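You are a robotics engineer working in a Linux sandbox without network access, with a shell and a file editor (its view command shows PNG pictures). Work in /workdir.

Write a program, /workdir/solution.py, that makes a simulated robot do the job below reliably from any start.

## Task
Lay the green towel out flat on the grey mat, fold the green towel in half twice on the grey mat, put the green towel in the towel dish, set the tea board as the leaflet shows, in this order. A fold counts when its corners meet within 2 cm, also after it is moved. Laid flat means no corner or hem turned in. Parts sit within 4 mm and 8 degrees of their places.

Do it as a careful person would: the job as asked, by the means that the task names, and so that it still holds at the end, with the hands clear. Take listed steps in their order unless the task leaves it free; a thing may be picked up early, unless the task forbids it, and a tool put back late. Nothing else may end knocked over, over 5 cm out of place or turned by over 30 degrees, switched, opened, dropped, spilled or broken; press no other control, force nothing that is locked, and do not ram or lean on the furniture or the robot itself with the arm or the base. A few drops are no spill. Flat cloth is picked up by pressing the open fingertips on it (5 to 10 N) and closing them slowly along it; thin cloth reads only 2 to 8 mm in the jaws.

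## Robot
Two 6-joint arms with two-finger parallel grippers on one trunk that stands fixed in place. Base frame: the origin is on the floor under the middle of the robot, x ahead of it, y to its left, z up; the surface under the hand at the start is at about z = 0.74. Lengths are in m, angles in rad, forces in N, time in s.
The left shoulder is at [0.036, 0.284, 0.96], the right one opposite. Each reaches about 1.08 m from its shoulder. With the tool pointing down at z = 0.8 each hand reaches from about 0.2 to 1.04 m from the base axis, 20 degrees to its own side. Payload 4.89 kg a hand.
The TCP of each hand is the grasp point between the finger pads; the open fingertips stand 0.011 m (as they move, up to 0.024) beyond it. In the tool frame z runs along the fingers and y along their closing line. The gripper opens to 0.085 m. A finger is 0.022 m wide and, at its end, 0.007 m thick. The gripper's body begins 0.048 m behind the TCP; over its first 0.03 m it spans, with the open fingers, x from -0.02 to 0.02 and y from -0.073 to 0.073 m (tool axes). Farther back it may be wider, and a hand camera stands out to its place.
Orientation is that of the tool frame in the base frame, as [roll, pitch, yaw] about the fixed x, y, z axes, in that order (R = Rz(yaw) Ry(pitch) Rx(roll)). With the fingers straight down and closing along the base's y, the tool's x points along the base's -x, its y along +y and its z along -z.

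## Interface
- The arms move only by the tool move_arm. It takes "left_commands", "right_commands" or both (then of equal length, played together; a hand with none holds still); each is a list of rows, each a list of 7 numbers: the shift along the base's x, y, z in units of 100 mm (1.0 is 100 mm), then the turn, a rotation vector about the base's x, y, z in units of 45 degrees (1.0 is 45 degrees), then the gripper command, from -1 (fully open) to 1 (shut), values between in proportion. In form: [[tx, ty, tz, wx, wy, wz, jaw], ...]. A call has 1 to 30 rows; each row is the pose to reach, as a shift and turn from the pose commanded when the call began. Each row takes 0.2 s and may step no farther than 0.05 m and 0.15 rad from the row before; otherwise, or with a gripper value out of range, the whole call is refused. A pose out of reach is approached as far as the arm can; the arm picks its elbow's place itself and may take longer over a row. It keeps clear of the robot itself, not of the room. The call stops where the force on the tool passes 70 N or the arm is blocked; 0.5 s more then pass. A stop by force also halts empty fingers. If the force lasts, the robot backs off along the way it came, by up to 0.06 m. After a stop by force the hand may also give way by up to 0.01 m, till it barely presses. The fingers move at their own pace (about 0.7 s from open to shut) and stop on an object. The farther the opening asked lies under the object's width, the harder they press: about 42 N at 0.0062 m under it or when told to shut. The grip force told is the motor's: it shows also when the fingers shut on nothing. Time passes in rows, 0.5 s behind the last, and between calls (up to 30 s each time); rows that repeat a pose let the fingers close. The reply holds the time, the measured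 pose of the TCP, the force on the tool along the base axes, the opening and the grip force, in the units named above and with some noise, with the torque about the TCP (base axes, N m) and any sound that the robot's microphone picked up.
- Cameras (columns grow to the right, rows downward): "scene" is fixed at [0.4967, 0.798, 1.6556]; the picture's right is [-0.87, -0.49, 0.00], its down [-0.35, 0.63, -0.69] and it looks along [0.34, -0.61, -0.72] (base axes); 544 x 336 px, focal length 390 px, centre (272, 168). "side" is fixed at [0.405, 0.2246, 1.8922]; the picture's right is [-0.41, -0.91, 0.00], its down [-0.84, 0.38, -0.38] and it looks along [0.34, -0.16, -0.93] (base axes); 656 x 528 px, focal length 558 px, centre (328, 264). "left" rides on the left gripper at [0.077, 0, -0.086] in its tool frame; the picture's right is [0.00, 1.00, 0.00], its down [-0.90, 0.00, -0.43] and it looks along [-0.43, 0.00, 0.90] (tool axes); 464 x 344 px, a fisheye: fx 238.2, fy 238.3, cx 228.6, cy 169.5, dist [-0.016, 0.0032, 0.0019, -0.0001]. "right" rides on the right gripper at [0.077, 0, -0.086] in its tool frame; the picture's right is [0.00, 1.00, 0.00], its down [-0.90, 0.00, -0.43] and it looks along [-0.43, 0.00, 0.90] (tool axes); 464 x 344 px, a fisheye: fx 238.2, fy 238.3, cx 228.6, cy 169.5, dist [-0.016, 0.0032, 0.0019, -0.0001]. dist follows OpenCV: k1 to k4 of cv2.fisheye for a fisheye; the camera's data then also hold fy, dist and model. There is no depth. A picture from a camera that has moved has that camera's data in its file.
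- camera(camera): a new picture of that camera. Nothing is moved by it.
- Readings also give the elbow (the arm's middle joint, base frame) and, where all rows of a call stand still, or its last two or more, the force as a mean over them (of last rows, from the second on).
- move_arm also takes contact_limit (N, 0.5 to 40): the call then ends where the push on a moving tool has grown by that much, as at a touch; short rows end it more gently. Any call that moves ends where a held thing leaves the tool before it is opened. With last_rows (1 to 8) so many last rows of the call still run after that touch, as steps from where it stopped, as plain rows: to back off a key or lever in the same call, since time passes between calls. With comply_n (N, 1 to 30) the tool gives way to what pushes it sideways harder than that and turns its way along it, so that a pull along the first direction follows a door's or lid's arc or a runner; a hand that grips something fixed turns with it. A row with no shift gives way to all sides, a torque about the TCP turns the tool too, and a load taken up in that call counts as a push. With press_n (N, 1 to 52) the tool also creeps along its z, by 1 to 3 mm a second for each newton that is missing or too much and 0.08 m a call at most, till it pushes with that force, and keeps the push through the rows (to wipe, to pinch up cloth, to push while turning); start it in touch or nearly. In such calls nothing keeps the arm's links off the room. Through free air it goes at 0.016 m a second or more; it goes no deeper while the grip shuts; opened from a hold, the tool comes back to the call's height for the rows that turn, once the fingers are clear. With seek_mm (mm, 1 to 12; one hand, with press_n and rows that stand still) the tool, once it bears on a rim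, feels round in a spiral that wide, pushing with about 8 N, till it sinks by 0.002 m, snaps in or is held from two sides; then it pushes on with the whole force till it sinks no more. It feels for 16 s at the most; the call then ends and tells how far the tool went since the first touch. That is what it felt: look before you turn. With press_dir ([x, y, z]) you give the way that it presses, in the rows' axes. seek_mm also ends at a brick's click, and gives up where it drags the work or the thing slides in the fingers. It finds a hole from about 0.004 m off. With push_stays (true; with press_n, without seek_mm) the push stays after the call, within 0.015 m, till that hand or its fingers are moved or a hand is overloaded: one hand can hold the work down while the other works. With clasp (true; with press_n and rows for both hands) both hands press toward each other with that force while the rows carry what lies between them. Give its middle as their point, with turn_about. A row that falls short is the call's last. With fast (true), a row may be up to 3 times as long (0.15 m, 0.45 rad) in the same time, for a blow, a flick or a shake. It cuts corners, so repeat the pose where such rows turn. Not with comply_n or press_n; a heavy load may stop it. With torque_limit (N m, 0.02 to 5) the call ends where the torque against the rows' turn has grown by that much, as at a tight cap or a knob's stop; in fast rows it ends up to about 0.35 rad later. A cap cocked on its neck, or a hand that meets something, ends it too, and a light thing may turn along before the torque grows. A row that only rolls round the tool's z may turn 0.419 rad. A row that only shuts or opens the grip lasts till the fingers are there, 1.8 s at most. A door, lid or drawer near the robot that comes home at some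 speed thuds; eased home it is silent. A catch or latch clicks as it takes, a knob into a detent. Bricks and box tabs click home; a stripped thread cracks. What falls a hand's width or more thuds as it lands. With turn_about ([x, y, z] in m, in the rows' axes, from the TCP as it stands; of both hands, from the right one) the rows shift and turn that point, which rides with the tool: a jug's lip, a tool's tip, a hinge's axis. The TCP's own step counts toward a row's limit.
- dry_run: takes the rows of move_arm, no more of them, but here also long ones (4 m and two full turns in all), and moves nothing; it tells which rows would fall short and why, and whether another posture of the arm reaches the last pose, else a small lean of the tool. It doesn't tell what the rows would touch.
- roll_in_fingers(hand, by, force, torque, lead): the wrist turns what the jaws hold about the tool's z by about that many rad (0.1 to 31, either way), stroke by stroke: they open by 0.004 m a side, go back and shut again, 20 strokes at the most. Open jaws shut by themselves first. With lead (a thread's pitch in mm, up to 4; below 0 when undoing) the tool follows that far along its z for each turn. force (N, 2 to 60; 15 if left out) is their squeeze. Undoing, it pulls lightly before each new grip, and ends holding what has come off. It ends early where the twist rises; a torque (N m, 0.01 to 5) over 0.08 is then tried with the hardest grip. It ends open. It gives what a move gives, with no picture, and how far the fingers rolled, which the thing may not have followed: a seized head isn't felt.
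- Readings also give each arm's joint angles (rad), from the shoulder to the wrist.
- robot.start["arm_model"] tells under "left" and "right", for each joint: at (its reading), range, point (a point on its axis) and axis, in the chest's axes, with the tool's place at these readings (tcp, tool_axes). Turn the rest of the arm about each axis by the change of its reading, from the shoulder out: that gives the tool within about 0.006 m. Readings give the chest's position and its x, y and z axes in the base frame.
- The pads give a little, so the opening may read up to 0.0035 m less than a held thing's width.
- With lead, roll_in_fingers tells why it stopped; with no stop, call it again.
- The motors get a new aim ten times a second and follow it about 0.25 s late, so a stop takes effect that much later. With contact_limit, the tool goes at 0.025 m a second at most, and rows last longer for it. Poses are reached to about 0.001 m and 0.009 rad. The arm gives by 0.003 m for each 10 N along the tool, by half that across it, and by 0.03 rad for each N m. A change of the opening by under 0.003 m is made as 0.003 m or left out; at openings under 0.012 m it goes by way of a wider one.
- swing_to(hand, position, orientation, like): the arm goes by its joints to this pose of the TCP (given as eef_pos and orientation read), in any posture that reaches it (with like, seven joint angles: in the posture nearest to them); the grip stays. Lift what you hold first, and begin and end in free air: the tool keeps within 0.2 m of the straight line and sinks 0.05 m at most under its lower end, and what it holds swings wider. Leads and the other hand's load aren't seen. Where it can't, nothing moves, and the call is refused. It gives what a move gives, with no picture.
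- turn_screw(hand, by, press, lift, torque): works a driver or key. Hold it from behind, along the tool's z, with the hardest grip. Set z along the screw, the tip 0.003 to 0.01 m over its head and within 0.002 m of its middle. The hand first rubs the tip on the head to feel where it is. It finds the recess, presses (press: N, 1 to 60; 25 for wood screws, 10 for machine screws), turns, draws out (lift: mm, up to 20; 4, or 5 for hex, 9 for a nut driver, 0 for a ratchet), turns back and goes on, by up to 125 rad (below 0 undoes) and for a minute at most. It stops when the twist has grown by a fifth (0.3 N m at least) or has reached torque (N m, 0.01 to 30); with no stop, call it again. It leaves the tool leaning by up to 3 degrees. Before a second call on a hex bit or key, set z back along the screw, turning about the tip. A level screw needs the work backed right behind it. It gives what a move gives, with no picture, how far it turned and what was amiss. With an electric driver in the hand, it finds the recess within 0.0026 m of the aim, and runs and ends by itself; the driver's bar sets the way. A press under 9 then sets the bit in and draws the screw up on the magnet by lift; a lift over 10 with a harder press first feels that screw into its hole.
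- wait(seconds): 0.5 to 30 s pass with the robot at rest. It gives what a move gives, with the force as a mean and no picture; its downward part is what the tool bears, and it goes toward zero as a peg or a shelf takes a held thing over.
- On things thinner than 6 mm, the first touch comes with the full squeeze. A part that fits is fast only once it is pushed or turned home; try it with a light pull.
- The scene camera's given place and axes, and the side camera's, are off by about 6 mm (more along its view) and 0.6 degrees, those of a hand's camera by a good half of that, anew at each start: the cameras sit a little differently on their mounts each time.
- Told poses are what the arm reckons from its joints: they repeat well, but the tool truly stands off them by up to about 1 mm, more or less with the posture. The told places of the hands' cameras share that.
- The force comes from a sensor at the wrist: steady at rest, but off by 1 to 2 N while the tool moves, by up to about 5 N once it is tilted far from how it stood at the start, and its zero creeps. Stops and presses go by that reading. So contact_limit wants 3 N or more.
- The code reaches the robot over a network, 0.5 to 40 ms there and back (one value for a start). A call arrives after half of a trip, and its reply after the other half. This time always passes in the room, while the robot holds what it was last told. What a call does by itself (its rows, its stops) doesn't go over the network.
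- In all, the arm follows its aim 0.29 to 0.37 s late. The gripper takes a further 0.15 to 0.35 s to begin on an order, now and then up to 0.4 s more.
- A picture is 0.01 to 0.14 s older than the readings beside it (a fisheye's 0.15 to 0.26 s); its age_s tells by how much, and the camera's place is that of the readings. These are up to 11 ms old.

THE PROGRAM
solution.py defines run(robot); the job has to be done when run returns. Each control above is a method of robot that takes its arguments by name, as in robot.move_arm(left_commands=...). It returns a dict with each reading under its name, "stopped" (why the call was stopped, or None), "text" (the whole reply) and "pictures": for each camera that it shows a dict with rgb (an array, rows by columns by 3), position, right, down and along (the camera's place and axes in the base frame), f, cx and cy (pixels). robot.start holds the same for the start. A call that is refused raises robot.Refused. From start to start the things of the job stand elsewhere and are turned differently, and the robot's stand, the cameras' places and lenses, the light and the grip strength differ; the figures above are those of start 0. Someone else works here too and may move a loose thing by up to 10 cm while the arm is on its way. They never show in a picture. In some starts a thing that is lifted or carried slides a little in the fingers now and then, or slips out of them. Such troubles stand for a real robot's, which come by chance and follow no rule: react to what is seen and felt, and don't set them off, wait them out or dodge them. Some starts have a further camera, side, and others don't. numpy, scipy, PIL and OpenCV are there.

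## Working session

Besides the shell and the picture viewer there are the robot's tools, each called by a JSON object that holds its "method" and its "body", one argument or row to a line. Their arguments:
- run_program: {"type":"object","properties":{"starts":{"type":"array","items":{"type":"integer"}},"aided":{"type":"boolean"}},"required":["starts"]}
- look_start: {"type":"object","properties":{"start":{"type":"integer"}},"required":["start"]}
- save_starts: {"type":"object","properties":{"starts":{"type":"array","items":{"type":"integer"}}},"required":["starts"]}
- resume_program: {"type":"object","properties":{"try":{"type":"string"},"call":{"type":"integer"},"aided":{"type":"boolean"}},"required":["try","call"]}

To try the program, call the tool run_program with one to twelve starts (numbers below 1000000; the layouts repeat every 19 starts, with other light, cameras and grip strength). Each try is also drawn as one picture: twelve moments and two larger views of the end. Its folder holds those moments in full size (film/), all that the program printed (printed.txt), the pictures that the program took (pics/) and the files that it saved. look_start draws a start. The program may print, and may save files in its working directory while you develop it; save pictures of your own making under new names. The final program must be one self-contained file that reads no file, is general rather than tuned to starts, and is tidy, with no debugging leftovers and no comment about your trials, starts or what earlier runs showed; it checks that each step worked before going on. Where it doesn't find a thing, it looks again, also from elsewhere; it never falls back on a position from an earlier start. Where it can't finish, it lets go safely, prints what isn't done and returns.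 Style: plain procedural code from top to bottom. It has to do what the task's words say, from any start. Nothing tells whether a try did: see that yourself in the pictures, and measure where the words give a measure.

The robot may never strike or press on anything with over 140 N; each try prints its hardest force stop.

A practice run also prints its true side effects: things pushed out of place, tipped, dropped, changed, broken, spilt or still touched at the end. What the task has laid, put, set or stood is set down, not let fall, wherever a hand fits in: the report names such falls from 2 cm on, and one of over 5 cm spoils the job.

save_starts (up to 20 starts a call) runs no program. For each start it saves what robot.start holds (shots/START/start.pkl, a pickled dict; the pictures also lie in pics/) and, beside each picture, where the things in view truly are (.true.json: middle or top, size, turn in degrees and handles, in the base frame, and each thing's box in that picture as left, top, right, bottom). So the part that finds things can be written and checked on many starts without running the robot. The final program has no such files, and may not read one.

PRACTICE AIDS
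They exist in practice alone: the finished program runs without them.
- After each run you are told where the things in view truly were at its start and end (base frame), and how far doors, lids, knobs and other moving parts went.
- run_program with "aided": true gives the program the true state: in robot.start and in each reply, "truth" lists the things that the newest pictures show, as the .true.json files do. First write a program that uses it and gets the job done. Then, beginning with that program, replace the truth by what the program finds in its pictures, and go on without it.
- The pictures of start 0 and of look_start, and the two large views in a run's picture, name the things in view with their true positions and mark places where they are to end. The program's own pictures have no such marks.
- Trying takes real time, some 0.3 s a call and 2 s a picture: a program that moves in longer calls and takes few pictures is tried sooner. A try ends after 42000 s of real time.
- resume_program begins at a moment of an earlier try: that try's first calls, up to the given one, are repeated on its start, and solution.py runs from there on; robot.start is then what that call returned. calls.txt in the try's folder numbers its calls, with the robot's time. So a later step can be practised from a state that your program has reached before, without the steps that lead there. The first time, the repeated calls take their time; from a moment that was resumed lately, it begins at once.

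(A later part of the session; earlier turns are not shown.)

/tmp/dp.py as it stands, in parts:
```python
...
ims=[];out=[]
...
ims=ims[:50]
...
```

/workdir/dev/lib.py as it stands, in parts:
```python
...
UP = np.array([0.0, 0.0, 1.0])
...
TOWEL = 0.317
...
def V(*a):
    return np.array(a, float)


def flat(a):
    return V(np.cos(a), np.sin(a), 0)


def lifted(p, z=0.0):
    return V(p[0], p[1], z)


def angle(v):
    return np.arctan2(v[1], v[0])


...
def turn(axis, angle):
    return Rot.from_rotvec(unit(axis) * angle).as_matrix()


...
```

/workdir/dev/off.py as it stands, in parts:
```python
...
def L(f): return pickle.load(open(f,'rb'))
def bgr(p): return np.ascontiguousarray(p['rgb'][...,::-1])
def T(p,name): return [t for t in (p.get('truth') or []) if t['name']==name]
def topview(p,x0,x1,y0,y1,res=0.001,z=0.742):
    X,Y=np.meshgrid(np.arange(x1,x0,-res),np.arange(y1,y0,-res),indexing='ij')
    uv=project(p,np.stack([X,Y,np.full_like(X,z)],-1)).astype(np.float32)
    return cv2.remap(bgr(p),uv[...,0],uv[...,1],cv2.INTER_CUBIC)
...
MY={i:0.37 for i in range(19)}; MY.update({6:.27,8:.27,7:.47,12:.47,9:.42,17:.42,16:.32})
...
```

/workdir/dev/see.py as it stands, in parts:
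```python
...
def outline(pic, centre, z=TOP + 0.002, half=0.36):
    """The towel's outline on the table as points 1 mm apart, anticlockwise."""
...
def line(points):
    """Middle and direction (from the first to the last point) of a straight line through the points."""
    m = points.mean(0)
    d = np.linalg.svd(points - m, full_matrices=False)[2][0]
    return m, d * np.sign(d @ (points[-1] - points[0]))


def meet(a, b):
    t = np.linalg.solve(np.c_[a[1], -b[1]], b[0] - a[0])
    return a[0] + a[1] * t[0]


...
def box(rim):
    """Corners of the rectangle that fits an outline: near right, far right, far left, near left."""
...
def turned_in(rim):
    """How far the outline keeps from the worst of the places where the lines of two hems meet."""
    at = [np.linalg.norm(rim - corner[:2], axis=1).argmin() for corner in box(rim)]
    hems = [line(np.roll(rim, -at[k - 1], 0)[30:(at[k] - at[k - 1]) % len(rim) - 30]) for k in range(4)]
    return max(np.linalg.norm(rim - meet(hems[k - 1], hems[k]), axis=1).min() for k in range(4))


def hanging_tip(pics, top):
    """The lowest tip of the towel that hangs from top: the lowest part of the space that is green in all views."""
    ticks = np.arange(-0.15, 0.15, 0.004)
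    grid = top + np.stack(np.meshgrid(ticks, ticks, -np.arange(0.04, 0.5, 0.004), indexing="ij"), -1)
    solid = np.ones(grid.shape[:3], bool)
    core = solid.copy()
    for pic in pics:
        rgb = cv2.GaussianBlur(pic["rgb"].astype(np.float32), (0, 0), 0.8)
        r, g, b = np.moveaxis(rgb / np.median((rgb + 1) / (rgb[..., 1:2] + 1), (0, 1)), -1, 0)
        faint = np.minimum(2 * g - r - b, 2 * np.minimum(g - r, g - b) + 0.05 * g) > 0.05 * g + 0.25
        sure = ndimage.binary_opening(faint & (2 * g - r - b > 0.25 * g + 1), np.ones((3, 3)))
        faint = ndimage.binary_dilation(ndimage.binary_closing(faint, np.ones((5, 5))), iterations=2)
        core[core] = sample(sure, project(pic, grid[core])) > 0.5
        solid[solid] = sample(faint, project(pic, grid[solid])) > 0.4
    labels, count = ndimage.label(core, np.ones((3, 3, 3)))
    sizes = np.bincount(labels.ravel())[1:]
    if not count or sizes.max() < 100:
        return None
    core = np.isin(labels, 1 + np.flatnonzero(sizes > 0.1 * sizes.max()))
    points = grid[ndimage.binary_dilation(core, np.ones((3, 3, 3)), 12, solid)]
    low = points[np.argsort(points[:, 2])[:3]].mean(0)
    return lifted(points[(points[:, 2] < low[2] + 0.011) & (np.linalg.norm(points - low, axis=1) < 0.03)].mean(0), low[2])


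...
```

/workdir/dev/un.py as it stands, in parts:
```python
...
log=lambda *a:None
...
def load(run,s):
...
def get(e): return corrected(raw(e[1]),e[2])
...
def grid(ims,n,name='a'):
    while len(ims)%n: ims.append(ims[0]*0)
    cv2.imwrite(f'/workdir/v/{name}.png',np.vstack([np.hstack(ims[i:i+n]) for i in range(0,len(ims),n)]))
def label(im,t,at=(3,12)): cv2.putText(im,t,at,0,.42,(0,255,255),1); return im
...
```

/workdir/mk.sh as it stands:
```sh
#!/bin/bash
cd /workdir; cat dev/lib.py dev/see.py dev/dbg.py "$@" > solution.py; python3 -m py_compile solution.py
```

View /workdir/v/a.png

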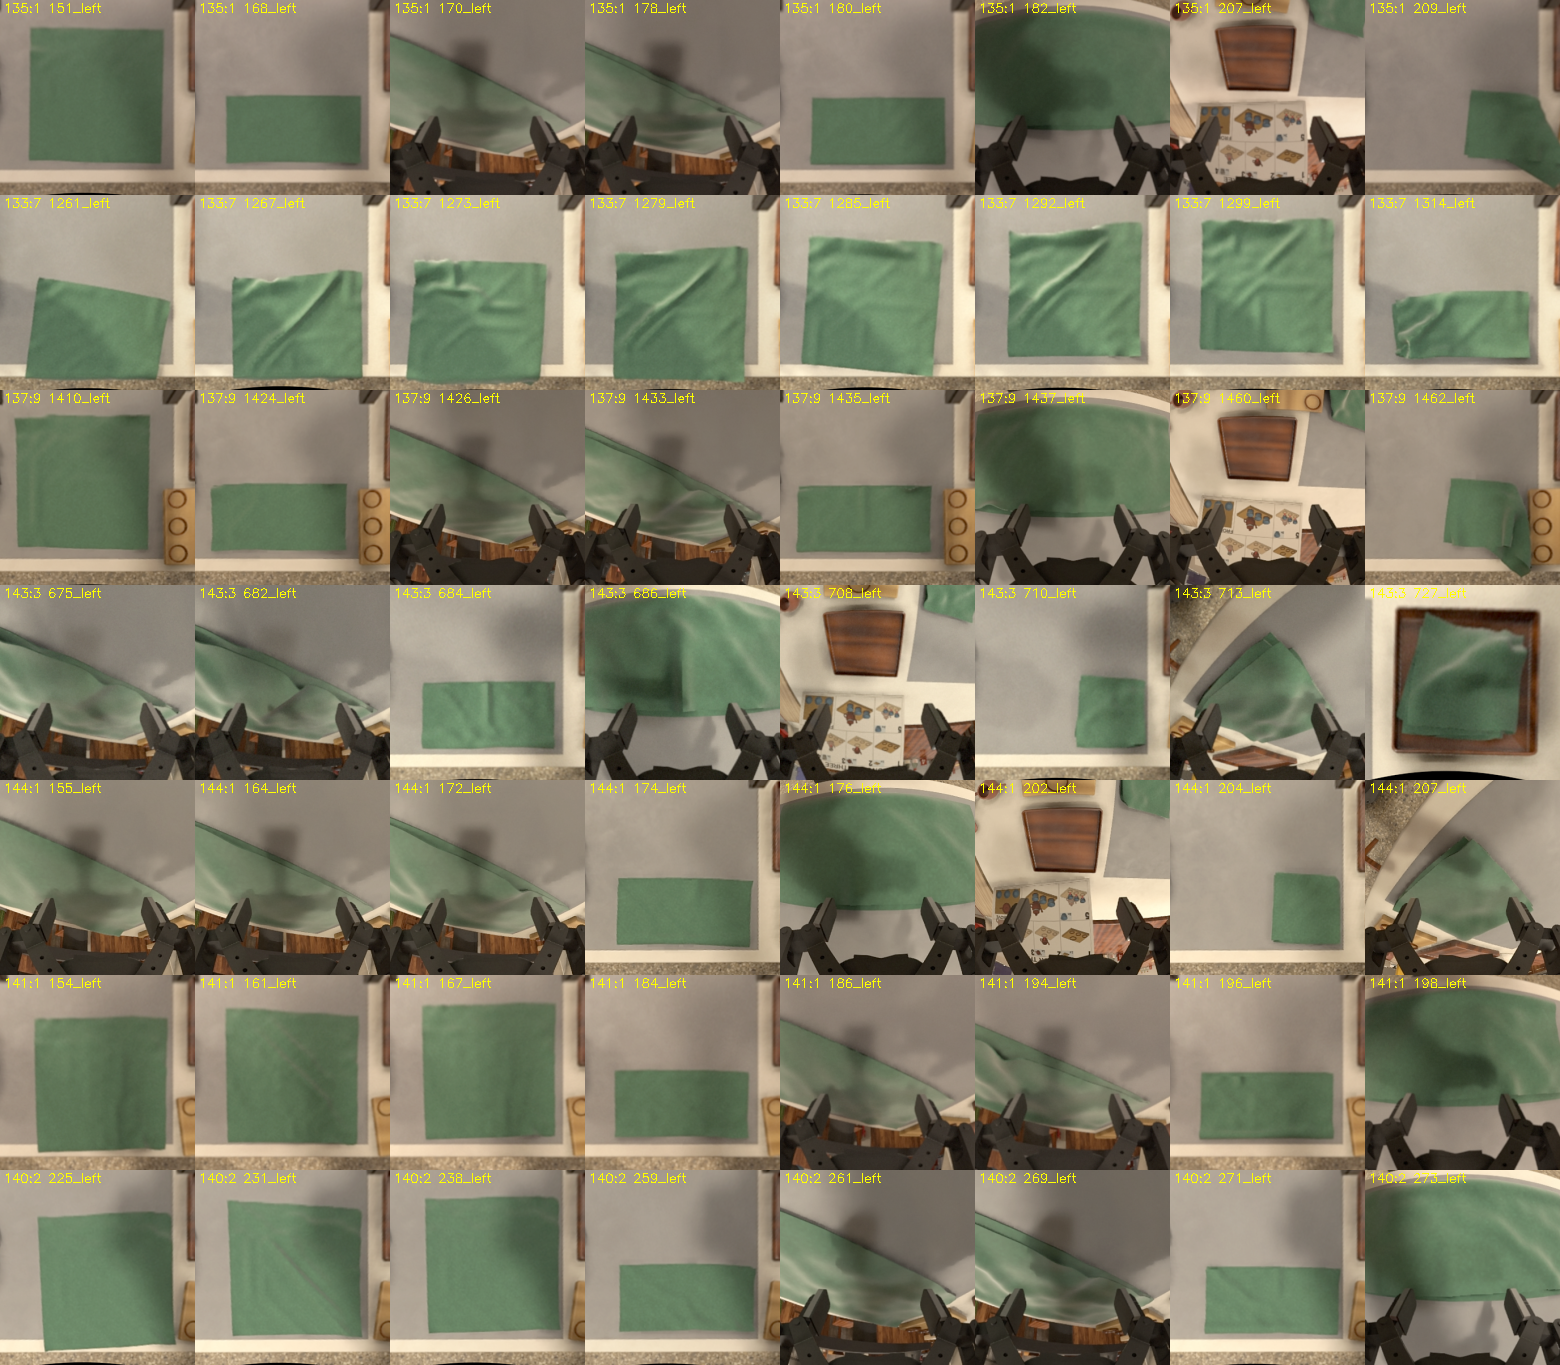

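```bash
cd /workdir && mkdir -p dev/old/v080 && cp dev/{lib,see,tsee,fl,f5,tea,main}.py dev/old/v080/ && python3 - <<'E'
s=open('dev/see.py').read()
new='''def shortfalls(rim):
    """Places round an outline, every fourth a corner, each with the way from it to the rim of the square that a flat towel would fill."""
    corners = box(rim)
    yaw = angle(corners[1] - corners[0])

    def beyond(x):
        out = abs((rim - x[:2]) @ turn(UP, x[2])[:2, :2]).max(1) - TOWEL / 2 + 0.002
        return np.where(out > 0, 3 * out, out)

    x = optimize.least_squares(beyond, [*corners.mean(0)[:2], yaw], loss="soft_l1", f_scale=0.003, x_scale=[1, 1, 5]).x
    found = []
    for k in range(16):
        out = flat(x[2] + (k // 4 - 1) * np.pi / 2)[:2]
        along = V(-out[1], out[0])
        goal = x[:2] + (TOWEL / 2 - 0.002) * (out + (k % 4 / 2 - 1) * along)
        place = rim[np.linalg.norm(rim - goal, axis=1).argmin()]
        found.append((lifted(place), lifted(goal - place) * ((goal - place) @ (out - along * (k % 4 == 0)) > 0)))
    return found


def hanging_tip('''
s=s.replace('def hanging_tip(',new,1); open('dev/see.py','w').write(s)
E
cat > /tmp/flats.py <<'E'
exec(open('/workdir/dev/un.py').read())
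out=[]
for run in ('068','075','078','079'):
  for d in sorted(glob.glob(f'/workdir/runs/{run}_start*')):
    n=0
    for l in open(d+'/log.txt'):
        m=re.match(r'\s+towel walk open (\S+) .* k(\d+)$',l)
        if m: k=int(m[2]); op=m[1]
        if l.startswith('FLAT'):
            n+=1
            try: p=L(glob.glob(d+'/k%03d_*walk*'%k)[0])
            except Exception: continue
            my=MY[int(d.split('start')[1])%19]
            out.append(dict(name=run+':'+d.split('start')[1]+':%d'%n,rim=outline(p,V(.81,my,0)),own=np.array(T(p,'green towel')[0]['own_corners']),open=op,pic=p,my=my))
for s in range(133,145):
    my=MY[s%19]
    for k,a in enumerate(load('080',s)):
        best=None
        for e in a:
            if e[0]=='survey':
                rim=outline(get(e),V(.81,my,0))
                if rim is not None and rim[:,0].max()>.91 and cv2.contourArea(rim.astype(np.float32))>.065: best=e,rim
        if best: out.append(dict(name=f'{s}:{k+1}',rim=best[1],pic=get(best[0]),my=my))
pickle.dump(out,open('/tmp/flats.pk','wb')); print(len(out))
E
python3 /tmp/flats.py; cat > /tmp/sq.py <<'E'
exec(open('/workdir/dev/un.py').read())
def notch(rim,k):
    c=box(rim); i=np.linalg.norm(rim-c[k][:2],axis=1).argmin()
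    a,b=(line(rim[(i+s*np.arange(22,60))%len(rim)]) for s in(-1,1))
    return np.linalg.norm(rim-meet(a,b),axis=1).min()
rows=[]
for f in L('/tmp/flats.pk'):
    rim=f['rim']; sf=shortfalls(rim); d=np.array([np.linalg.norm(w) for _,w in sf])*1000; c=box(rim)
    bl=max(np.linalg.norm(rim-q[:2],axis=1).min() for q in c)
    t=''
    if 'own' in f: t=' in '+' '.join('%2.0f'%(1000*cv2.pointPolygonTest(rim.astype(np.float32),tuple(f['own'][np.linalg.norm(f['own'][:,:2]-q[:2],axis=1).argmin(),:2]),True)) for q in c)
    rows.append((d.max(),'%-10s %3.0f bt%2.0f c '%(f['name'],np.linalg.norm(c[[1,3]]-c[0],axis=1).min()*1000,(bl+turned_in(rim))*1000)+' '.join('%2.0f'%v for v in d[::4])+' h '+' '.join('%2.0f'%v for v in d.reshape(4,4)[:,1:].max(1))+' n '+' '.join('%2.0f'%(1000*notch(rim,k)) for k in range(4))+t))
rows.sort()
for r in rows[::4][:8]+rows[32:]: print(r[1])
E
python3 /tmp/sq.py
```

```text
152
079:118:1  312 bt 8 c  1  0  0  2 h  2  0  0  0 n  3  0  0  3 in -2 -2 -1 -0
079:115:1  313 bt 8 c  3  0  2  3 h  1  1  0  1 n  4  1  4  4 in -2 -3  0 -0
079:130:1  312 bt 6 c  1  0  1  4 h  1  1  2  0 n  0  1  2  2 in -3 -1 -4 -2
075:83:2   312 bt10 c  1  1  3  4 h  2  0  0  1 n  0  1  3  2 in -0 -3  0 -1
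134:1      317 bt14 c  0  4  0  3 h  0  0  0  0 n  3  2  4  4
079:131:2  314 bt11 c  0  0  1  5 h  1  0  0  0 n  1  2  2  4 in  2 -1 -1  2
068:62:1   311 bt11 c  4  0  5  3 h  3  0  1  0 n  1  1  2  4 in -3  4 -6 -3
079:130:2  310 bt12 c  4  6  3  4 h  2  0  1  1 n  1  1  1  4 in -3 -4 -1 -2
140:2      311 bt16 c  2  6  1  3 h  3  0  0  0 n  3  7  1  3
075:76:5   310 bt13 c  4  0  6  5 h  3  0  1  2 n  4  1  3  5 in -3  1 -2 -1
133:13     311 bt12 c  5  0  6  4 h  2  0  3  0 n  3  7  2  5
144:6      310 bt13 c  5  6  3  5 h  4  1  1  1 n  2 10  6  4
143:2      311 bt10 c  1  6  4  4 h  1  0  2  0 n  3  0  3  3
075:81:1   311 bt11 c  4  6  4  3 h  2  0  1  1 n  4  2  2  3 in -3 -5 -5 -3
079:118:2  312 bt14 c  6  4  0  3 h  3  0  1  0 n  2  3  1  4 in -4 -2  2 -1
133:5      313 bt13 c  1  0  3  6 h  1  0  1  0 n  7  3  7  6
078:107:2  312 bt10 c  0  3  0  6 h  1  0  2  0 n  1  1  1  2 in -1 -1  7 -2
078:102:1  313 bt10 c  1  4  0  6 h  0  0  1  1 n  5  3  4  4 in -3 -5 -0 -1
078:112:1  311 bt16 c  2  6  3  4 h  4  0  1  0 n  1  5  2  4 in -4 -4 -3 -2
068:66:1   311 bt11 c  3  5  6  3 h  3  0  2  0 n  2  0  3  2 in -2 -4 -5 -2
133:9      311 bt14 c  0  3  6  6 h  1  0  2  0 n  1  3  1  4
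079:114:6  313 bt18 c  4  7  3  4 h  2  0  0  1 n  1  9  5  3 in -2  6 -2 -0
068:57:1   312 bt12 c  2  2  0  7 h  1  1  2  0 n  2  0  1  2 in -3 -6 -0 -2
075:86:1   312 bt12 c  2  0  7  3 h  2  1  1  0 n  2  3  2  3 in -3 -4 -4 -2
075:83:5   309 bt12 c  7  3  1  5 h  4  1  1  3 n  1  3  0  3 in  2 -5 -2 -2
068:67:1   310 bt 9 c  1  4  1  7 h  2  1  3  1 n  2  0  1  4 in -3 -5 -3 -2
133:6      310 bt11 c  3  0  7  3 h  3  1  2  1 n  4 10  2  4
133:7      311 bt12 c  1  4  7  6 h  2  5  2  2 n  6 10  5  5
140:3      309 bt14 c  3  6  0  7 h  2  2  5  1 n  4  3  1  4
075:78:1   311 bt12 c  3  4  3  7 h  2  0  3  0 n  4  1  0  4 in -5 -5 -3 -1
079:128:2  308 bt14 c  5  6  3  7 h  4  0  4  0 n  4  6  1  4 in -2 -2 -2 -3
078:108:1  314 bt14 c  0  2  0  7 h  0  0  0  0 n  3  3  7  5 in -3 -4 -1 -1
075:83:1   309 bt 7 c  7  1  2  3 h  6  5  1  2 n  3  4  1  3 in -3 -5  1 -1
079:128:3  312 bt17 c  3  7  2  3 h  1  2  0  1 n  4 13  1  1 in -2 10  0 -4
079:114:4  311 bt14 c  0  5  5  7 h  3  0  1  1 n  2  6  3  2 in -1 -5 -4 -0
137:7      307 bt10 c  4  3  5  7 h  3  1  4  2 n  2  2  2  3
135:3      310 bt11 c  6  3  8  7 h  5  3  1  2 n  2  4  3  4
075:76:1   312 bt13 c  4  0  8  3 h  2  1  0  0 n  3  4  3  3 in -5 -6 -4 -1
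144:3      310 bt17 c  6  8  5  4 h  5  0  0  3 n  0 14  4  3
079:126:1  313 bt13 c  2  1  8  3 h  1  0  0  0 n  3  4  0  4 in -2 -4 -5 -3
079:119:1  308 bt11 c  8  1  7  4 h  6  2  1  1 n  5  1  2  3 in -3 -4 -2 -1
075:82:1   309 bt12 c  8  4  5  5 h  5  0  3  0 n  3  3  6  5 in -5 -5 -5 -2
137:11     310 bt11 c  8  3  5  4 h  3  3  1  1 n  3  7  1  4
078:106:1  309 bt13 c  5  3  2  3 h  8  0  1  0 n  4  1  3  3 in  1 -1 -2  0
141:1      308 bt10 c  8  5  5  5 h  4  1  2  2 n  6  4  3  2
137:9      310 bt12 c  3  1  7  8 h  2  1  4  3 n  3  2  2  2
137:8      309 bt10 c  1  2  1  8 h  2  0  5  2 n  4  3  2  4
142:1      310 bt11 c  1  8  1  7 h  1  2  3  1 n  3  1  3  3
136:8      314 bt21 c  9  3  0  4 h  1  1  0  0 n 16  3  4  2
078:109:1  308 bt10 c  4  3  4  3 h  9  0  1  1 n  0  1  2  3 in  0 -1 -3 -3
144:7      312 bt19 c  4  9  5  4 h  2  3  1  2 n  6 16 11  3
133:16     310 bt20 c  1  9  3  9 h  2  0  2  0 n  6  8  2  5
137:14     307 bt16 c  5  8  7  9 h  6  0  2  1 n  1  7  6  4
137:6      309 bt12 c  3  3  5  9 h  2  0  5  2 n  3  3  1  5
075:80:1   312 bt14 c  2  9  0  4 h  2  4  2  0 n  3  3  6  2 in -2 -2 -2 -0
133:8      308 bt14 c  2  1  7  6 h  1  9  0  2 n  2  5  2  6
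137:3      310 bt17 c  5  9  4  5 h  2  3  1  2 n  1 15  1  4
138:3      310 bt14 c  0  4  0 10 h  2  5  3  1 n  1  2  8  3
075:76:6   311 bt14 c  3  0 10  3 h  2  2  2  3 n  5  3  0  2 in -0 -5 -3 -0
075:92:5   312 bt23 c  2  0  7 10 h  3  1  0  0 n  0  5  3 12 in -5 -6 -4  5
078:99:1   307 bt11 c  2 10  3 10 h  3  6  6  2 n  2  0  3  3 in -5 -4 -6 -5
075:76:3   310 bt15 c  3  0 10  4 h  3  0  4  0 n  2  3  1  6 in -3 -1 -1 -1
068:59:1   310 bt13 c  7  1 10  2 h  3  2  2  1 n  3  4  3  3 in -3 -6 -5 -3
075:83:6   308 bt12 c 10  0  5  3 h  5  0  2  1 n  2  4  3  5 in -0  7 -4 -1
068:74:1   311 bt23 c  3 10  3  4 h  4  0  1  0 n  1 18  1  3 in -3 -8 -3 -4
136:3      313 bt22 c 10  3  2  6 h  1  0  1  0 n 10  7  4  4
133:4      299 bt 9 c 10  1  8  8 h  1 11  1  7 n  3  3  1  5
137:15     306 bt17 c 11  7  5  6 h  7  1  2  0 n  1  4  2  3
136:7      310 bt25 c 11  4  6  7 h  1  0  5  0 n 13  4  3  1
079:128:4  310 bt19 c  3  2  1 11 h  3  1  4  1 n  1  3  1 10 in -3  1 -4 -2
079:122:1  311 bt22 c 11 10  5  4 h  2  1  0  3 n  3 13  2  3 in -9  6 -5 -2
141:4      306 bt10 c 10  2 11  4 h  5  5  2  3 n  4  4  0  4
075:79:1   307 bt20 c  5 11  5  6 h  5  0  3  2 n  3  8  5  4 in -5  3 -6 -2
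068:65:1   307 bt14 c  0 11  2 11 h  3  7  6  4 n  5  2  4  3 in -4 -5 -7 -3
144:10     311 bt21 c  4  6  8 11 h  3  1  1  0 n  2  8  2  5
075:88:1   311 bt20 c  0  3  0 11 h  1  0  4  0 n  1  1  1  9 in -2 -3 -0  2
137:1      308 bt24 c  5 12  6  6 h  5  1  2  1 n  4 13  4  4
075:83:4   309 bt22 c  6 12  4  5 h  5  0  2  2 n  6 11  5  3 in -3 12 -4 -2
143:6      303 bt17 c  6  4 12 11 h  4 11  1  4 n  4  2  4  4
079:128:5  310 bt24 c  7 12  3  7 h  4  1  1  3 n  0 14  1  6 in -4  8 -0 -3
079:120:1  306 bt16 c  8  5  3  3 h 12  0  1  3 n  4  2  1  3 in -0 -4 -2 -2
133:15     312 bt27 c  7  0  2 13 h  2  1  1  0 n  1  1  1  2
136:14     312 bt28 c  2  5  2 13 h  2  0  0  0 n  4  6  0 14
137:13     308 bt27 c 13 13  6  7 h  7  2  2  0 n  4  8  2  1
079:128:1  310 bt18 c  1 13  3  8 h  3  4  3  1 n  3 10  3  3 in -2 11 -4 -3
068:58:1   308 bt14 c  2 13  2  9 h  3  6  4  1 n  3  2  3  5 in -2 -4 -6 -3
143:13     310 bt29 c  3 14  2  6 h  5  0  2  1 n  6 15  1  4
136:2      312 bt22 c  1 14  0  9 h  1  2  4  1 n  1 14  3  3
133:3      308 bt15 c  5  1 14  4 h  3  9  2  1 n  3  4  0  4
143:15     313 bt30 c  3  8  1 14 h  1  3  0  0 n  1 11  1 13
078:113:1  308 bt26 c  6 14  4  5 h  5  0  2  2 n  4 17  2  4 in -3  6 -6 -2
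143:12     311 bt29 c  2 14  3  5 h  3  0  2  1 n  3 18  1  2
079:114:5  313 bt25 c  0  7  0 14 h  1  0  3  0 n  0  7  4  8 in -2 -3 -2  1
133:12     300 bt26 c  4 13 14 10 h  2 14  2  4 n  2  2  2  5
137:4      308 bt24 c  2 14  3  9 h  5  2  4  2 n  3 19  2  2
133:11     306 bt28 c  5  5 14  7 h  3 10  2  3 n  2  3 10  6
075:80:3   311 bt26 c  2 10  0 14 h  1  4  3  1 n  1  5  6 12 in -2 -3 -4  5
137:2      310 bt21 c  0 14  2  9 h  2  3  3  1 n  1 18  3  5
136:5      309 bt25 c 15  3  6  3 h  4  6  2  4 n 13  2  0  4
079:114:2  311 bt19 c  4  0 16  3 h  3  7  1  1 n  1  3  1  4 in -3 -5 -5 -0
143:11     310 bt21 c  2 16  0  8 h  1  3  4  1 n  1  1  1  1
079:117:1  301 bt11 c 11  5  1 10 h 16  1  6  2 n  1  2  2  4 in -3  2 -5 -4
075:76:2   290 bt10 c 13  9  2 10 h  2 16  1 11 n  3  2  4  4 in -5 -0  4 -2
144:12     310 bt30 c  4  1 16  6 h  3  3  3  1 n  2  2  3  4
143:8      312 bt32 c  1 16  0  9 h  2  1  2  1 n  1  9  3  5
075:80:2   314 bt33 c  0 16  0  4 h  0  1  0  0 n  0 31  4  3 in  3 19 -1 -0
133:10     303 bt28 c  6  8 15  5 h  2 17  1  3 n  4  5  7  4
144:5      309 bt24 c  5 17  4  6 h  3  3  1  2 n  2 22  5  4
143:5      310 bt20 c  1 17  0 11 h  1  5  4  1 n  1  0  4  1
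079:114:3  311 bt22 c  5  0 17  3 h  2  5  0  2 n  2  2  1  4 in -2 -3  5 -0
078:103:1  306 bt21 c 18  6  4  3 h 13  0  1  2 n  1  2  2  2 in -4 -5 -5 -1
143:10     307 bt32 c  8  1 18  6 h  5  0  3  2 n  4  2 16  4
079:131:1  307 bt19 c  6  6  3  2 h 19  0  0  0 n  2  2  2  3 in  1 -1 -0  1
079:117:2  305 bt23 c  2 19  5 14 h  3  9  8  6 n  1  5  2  2 in -4 -4 -6 -3
137:10     300 bt17 c  4  4 19 11 h  3 14  2  6 n  1  4  1  3
137:16     305 bt30 c  7 19  7 20 h  4  3  9  4 n  4 14  3  3
143:14     308 bt31 c  0 21  0 12 h  2  8  5  2 n  7 17  3  4
075:92:4   308 bt26 c  2 22  0 10 h  3  9  5  1 n  2  2  3  4 in -7  1 -8 -2
137:12     301 bt19 c  6  7 22  9 h  3 13  3  5 n  2  7  3  4
135:2      286 bt10 c  9  2 24  7 h  2 24  2  8 n  4  1  1  6
144:14     293 bt31 c  2 18 22  5 h  1 25  1  2 n  1 19  1  3
144:13     289 bt22 c  6 14 17 14 h  2 25  2  6 n  0  9  0  3
144:4      289 bt20 c 10  9 24 10 h  6 26  3  8 n  0  2  2  4
136:9      308 bt43 c 11 27  2  7 h  3  8  3  1 n 16 12  3  0
143:16     303 bt30 c  0 29  0 17 h  6 14  7  2 n  4  4  2 10
143:4      283 bt64 c 17  8  4 63 h 13  4 22 43 n  2  5  7  4
144:2      268 bt50 c 10 19 15 81 h 16  5 64  6 n  1  7  5  0
075:83:3   310 bt158 c  5  0  2 121 h  3  4 65 67 n  0  0  1  1 in  0  2 -0 104
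```

```bash
cd /workdir && cat > /tmp/c1.py <<'E'
exec(open('/workdir/dev/un.py').read())
import ast
rows=[]
for run in sys.argv[1:]:
  for d in sorted(glob.glob(f'/workdir/runs/{run}_start*')):
    last=''; ks={}; w=None
    for l in open(d+'/log.txt'):
        m=re.match(r'\s+towel (\w+) open .* k(\d+)$',l)
        if m:
            last=m[1]; ks[last]=glob.glob(d+'/k%03d_*'%int(m[2]))[0]
            if last=='dish' and w: rows.append((w,d[-12:],dict(ks))); w=None
        if l.startswith('RESULT') and last in('two','cornermat'): w=ast.literal_eval(l[7:]).get('l')
rows.sort(key=lambda r:r[0]); ims=[]
for r in rows[:6]+rows[-4:]:
    for n in ('lifted','carried','dish'):
        p=L(r[2][n]); my=MY[int(r[1].split('start')[1])%19]
        im=bgr(p)[80:280,100:360] if n!='dish' else topview(p,.775,.995,my-.486,my-.2,.0011,.752)[:200,:260]
        ims.append(label(np.clip(255*(im/np.percentile(im,97))**.8,0,255).astype(np.uint8),f'{r[1]} {r[0]}'))
grid(ims,6)
E
rm -f v/a.png; python3 /tmp/c1.py 078 079
```

```text
(no output)
```

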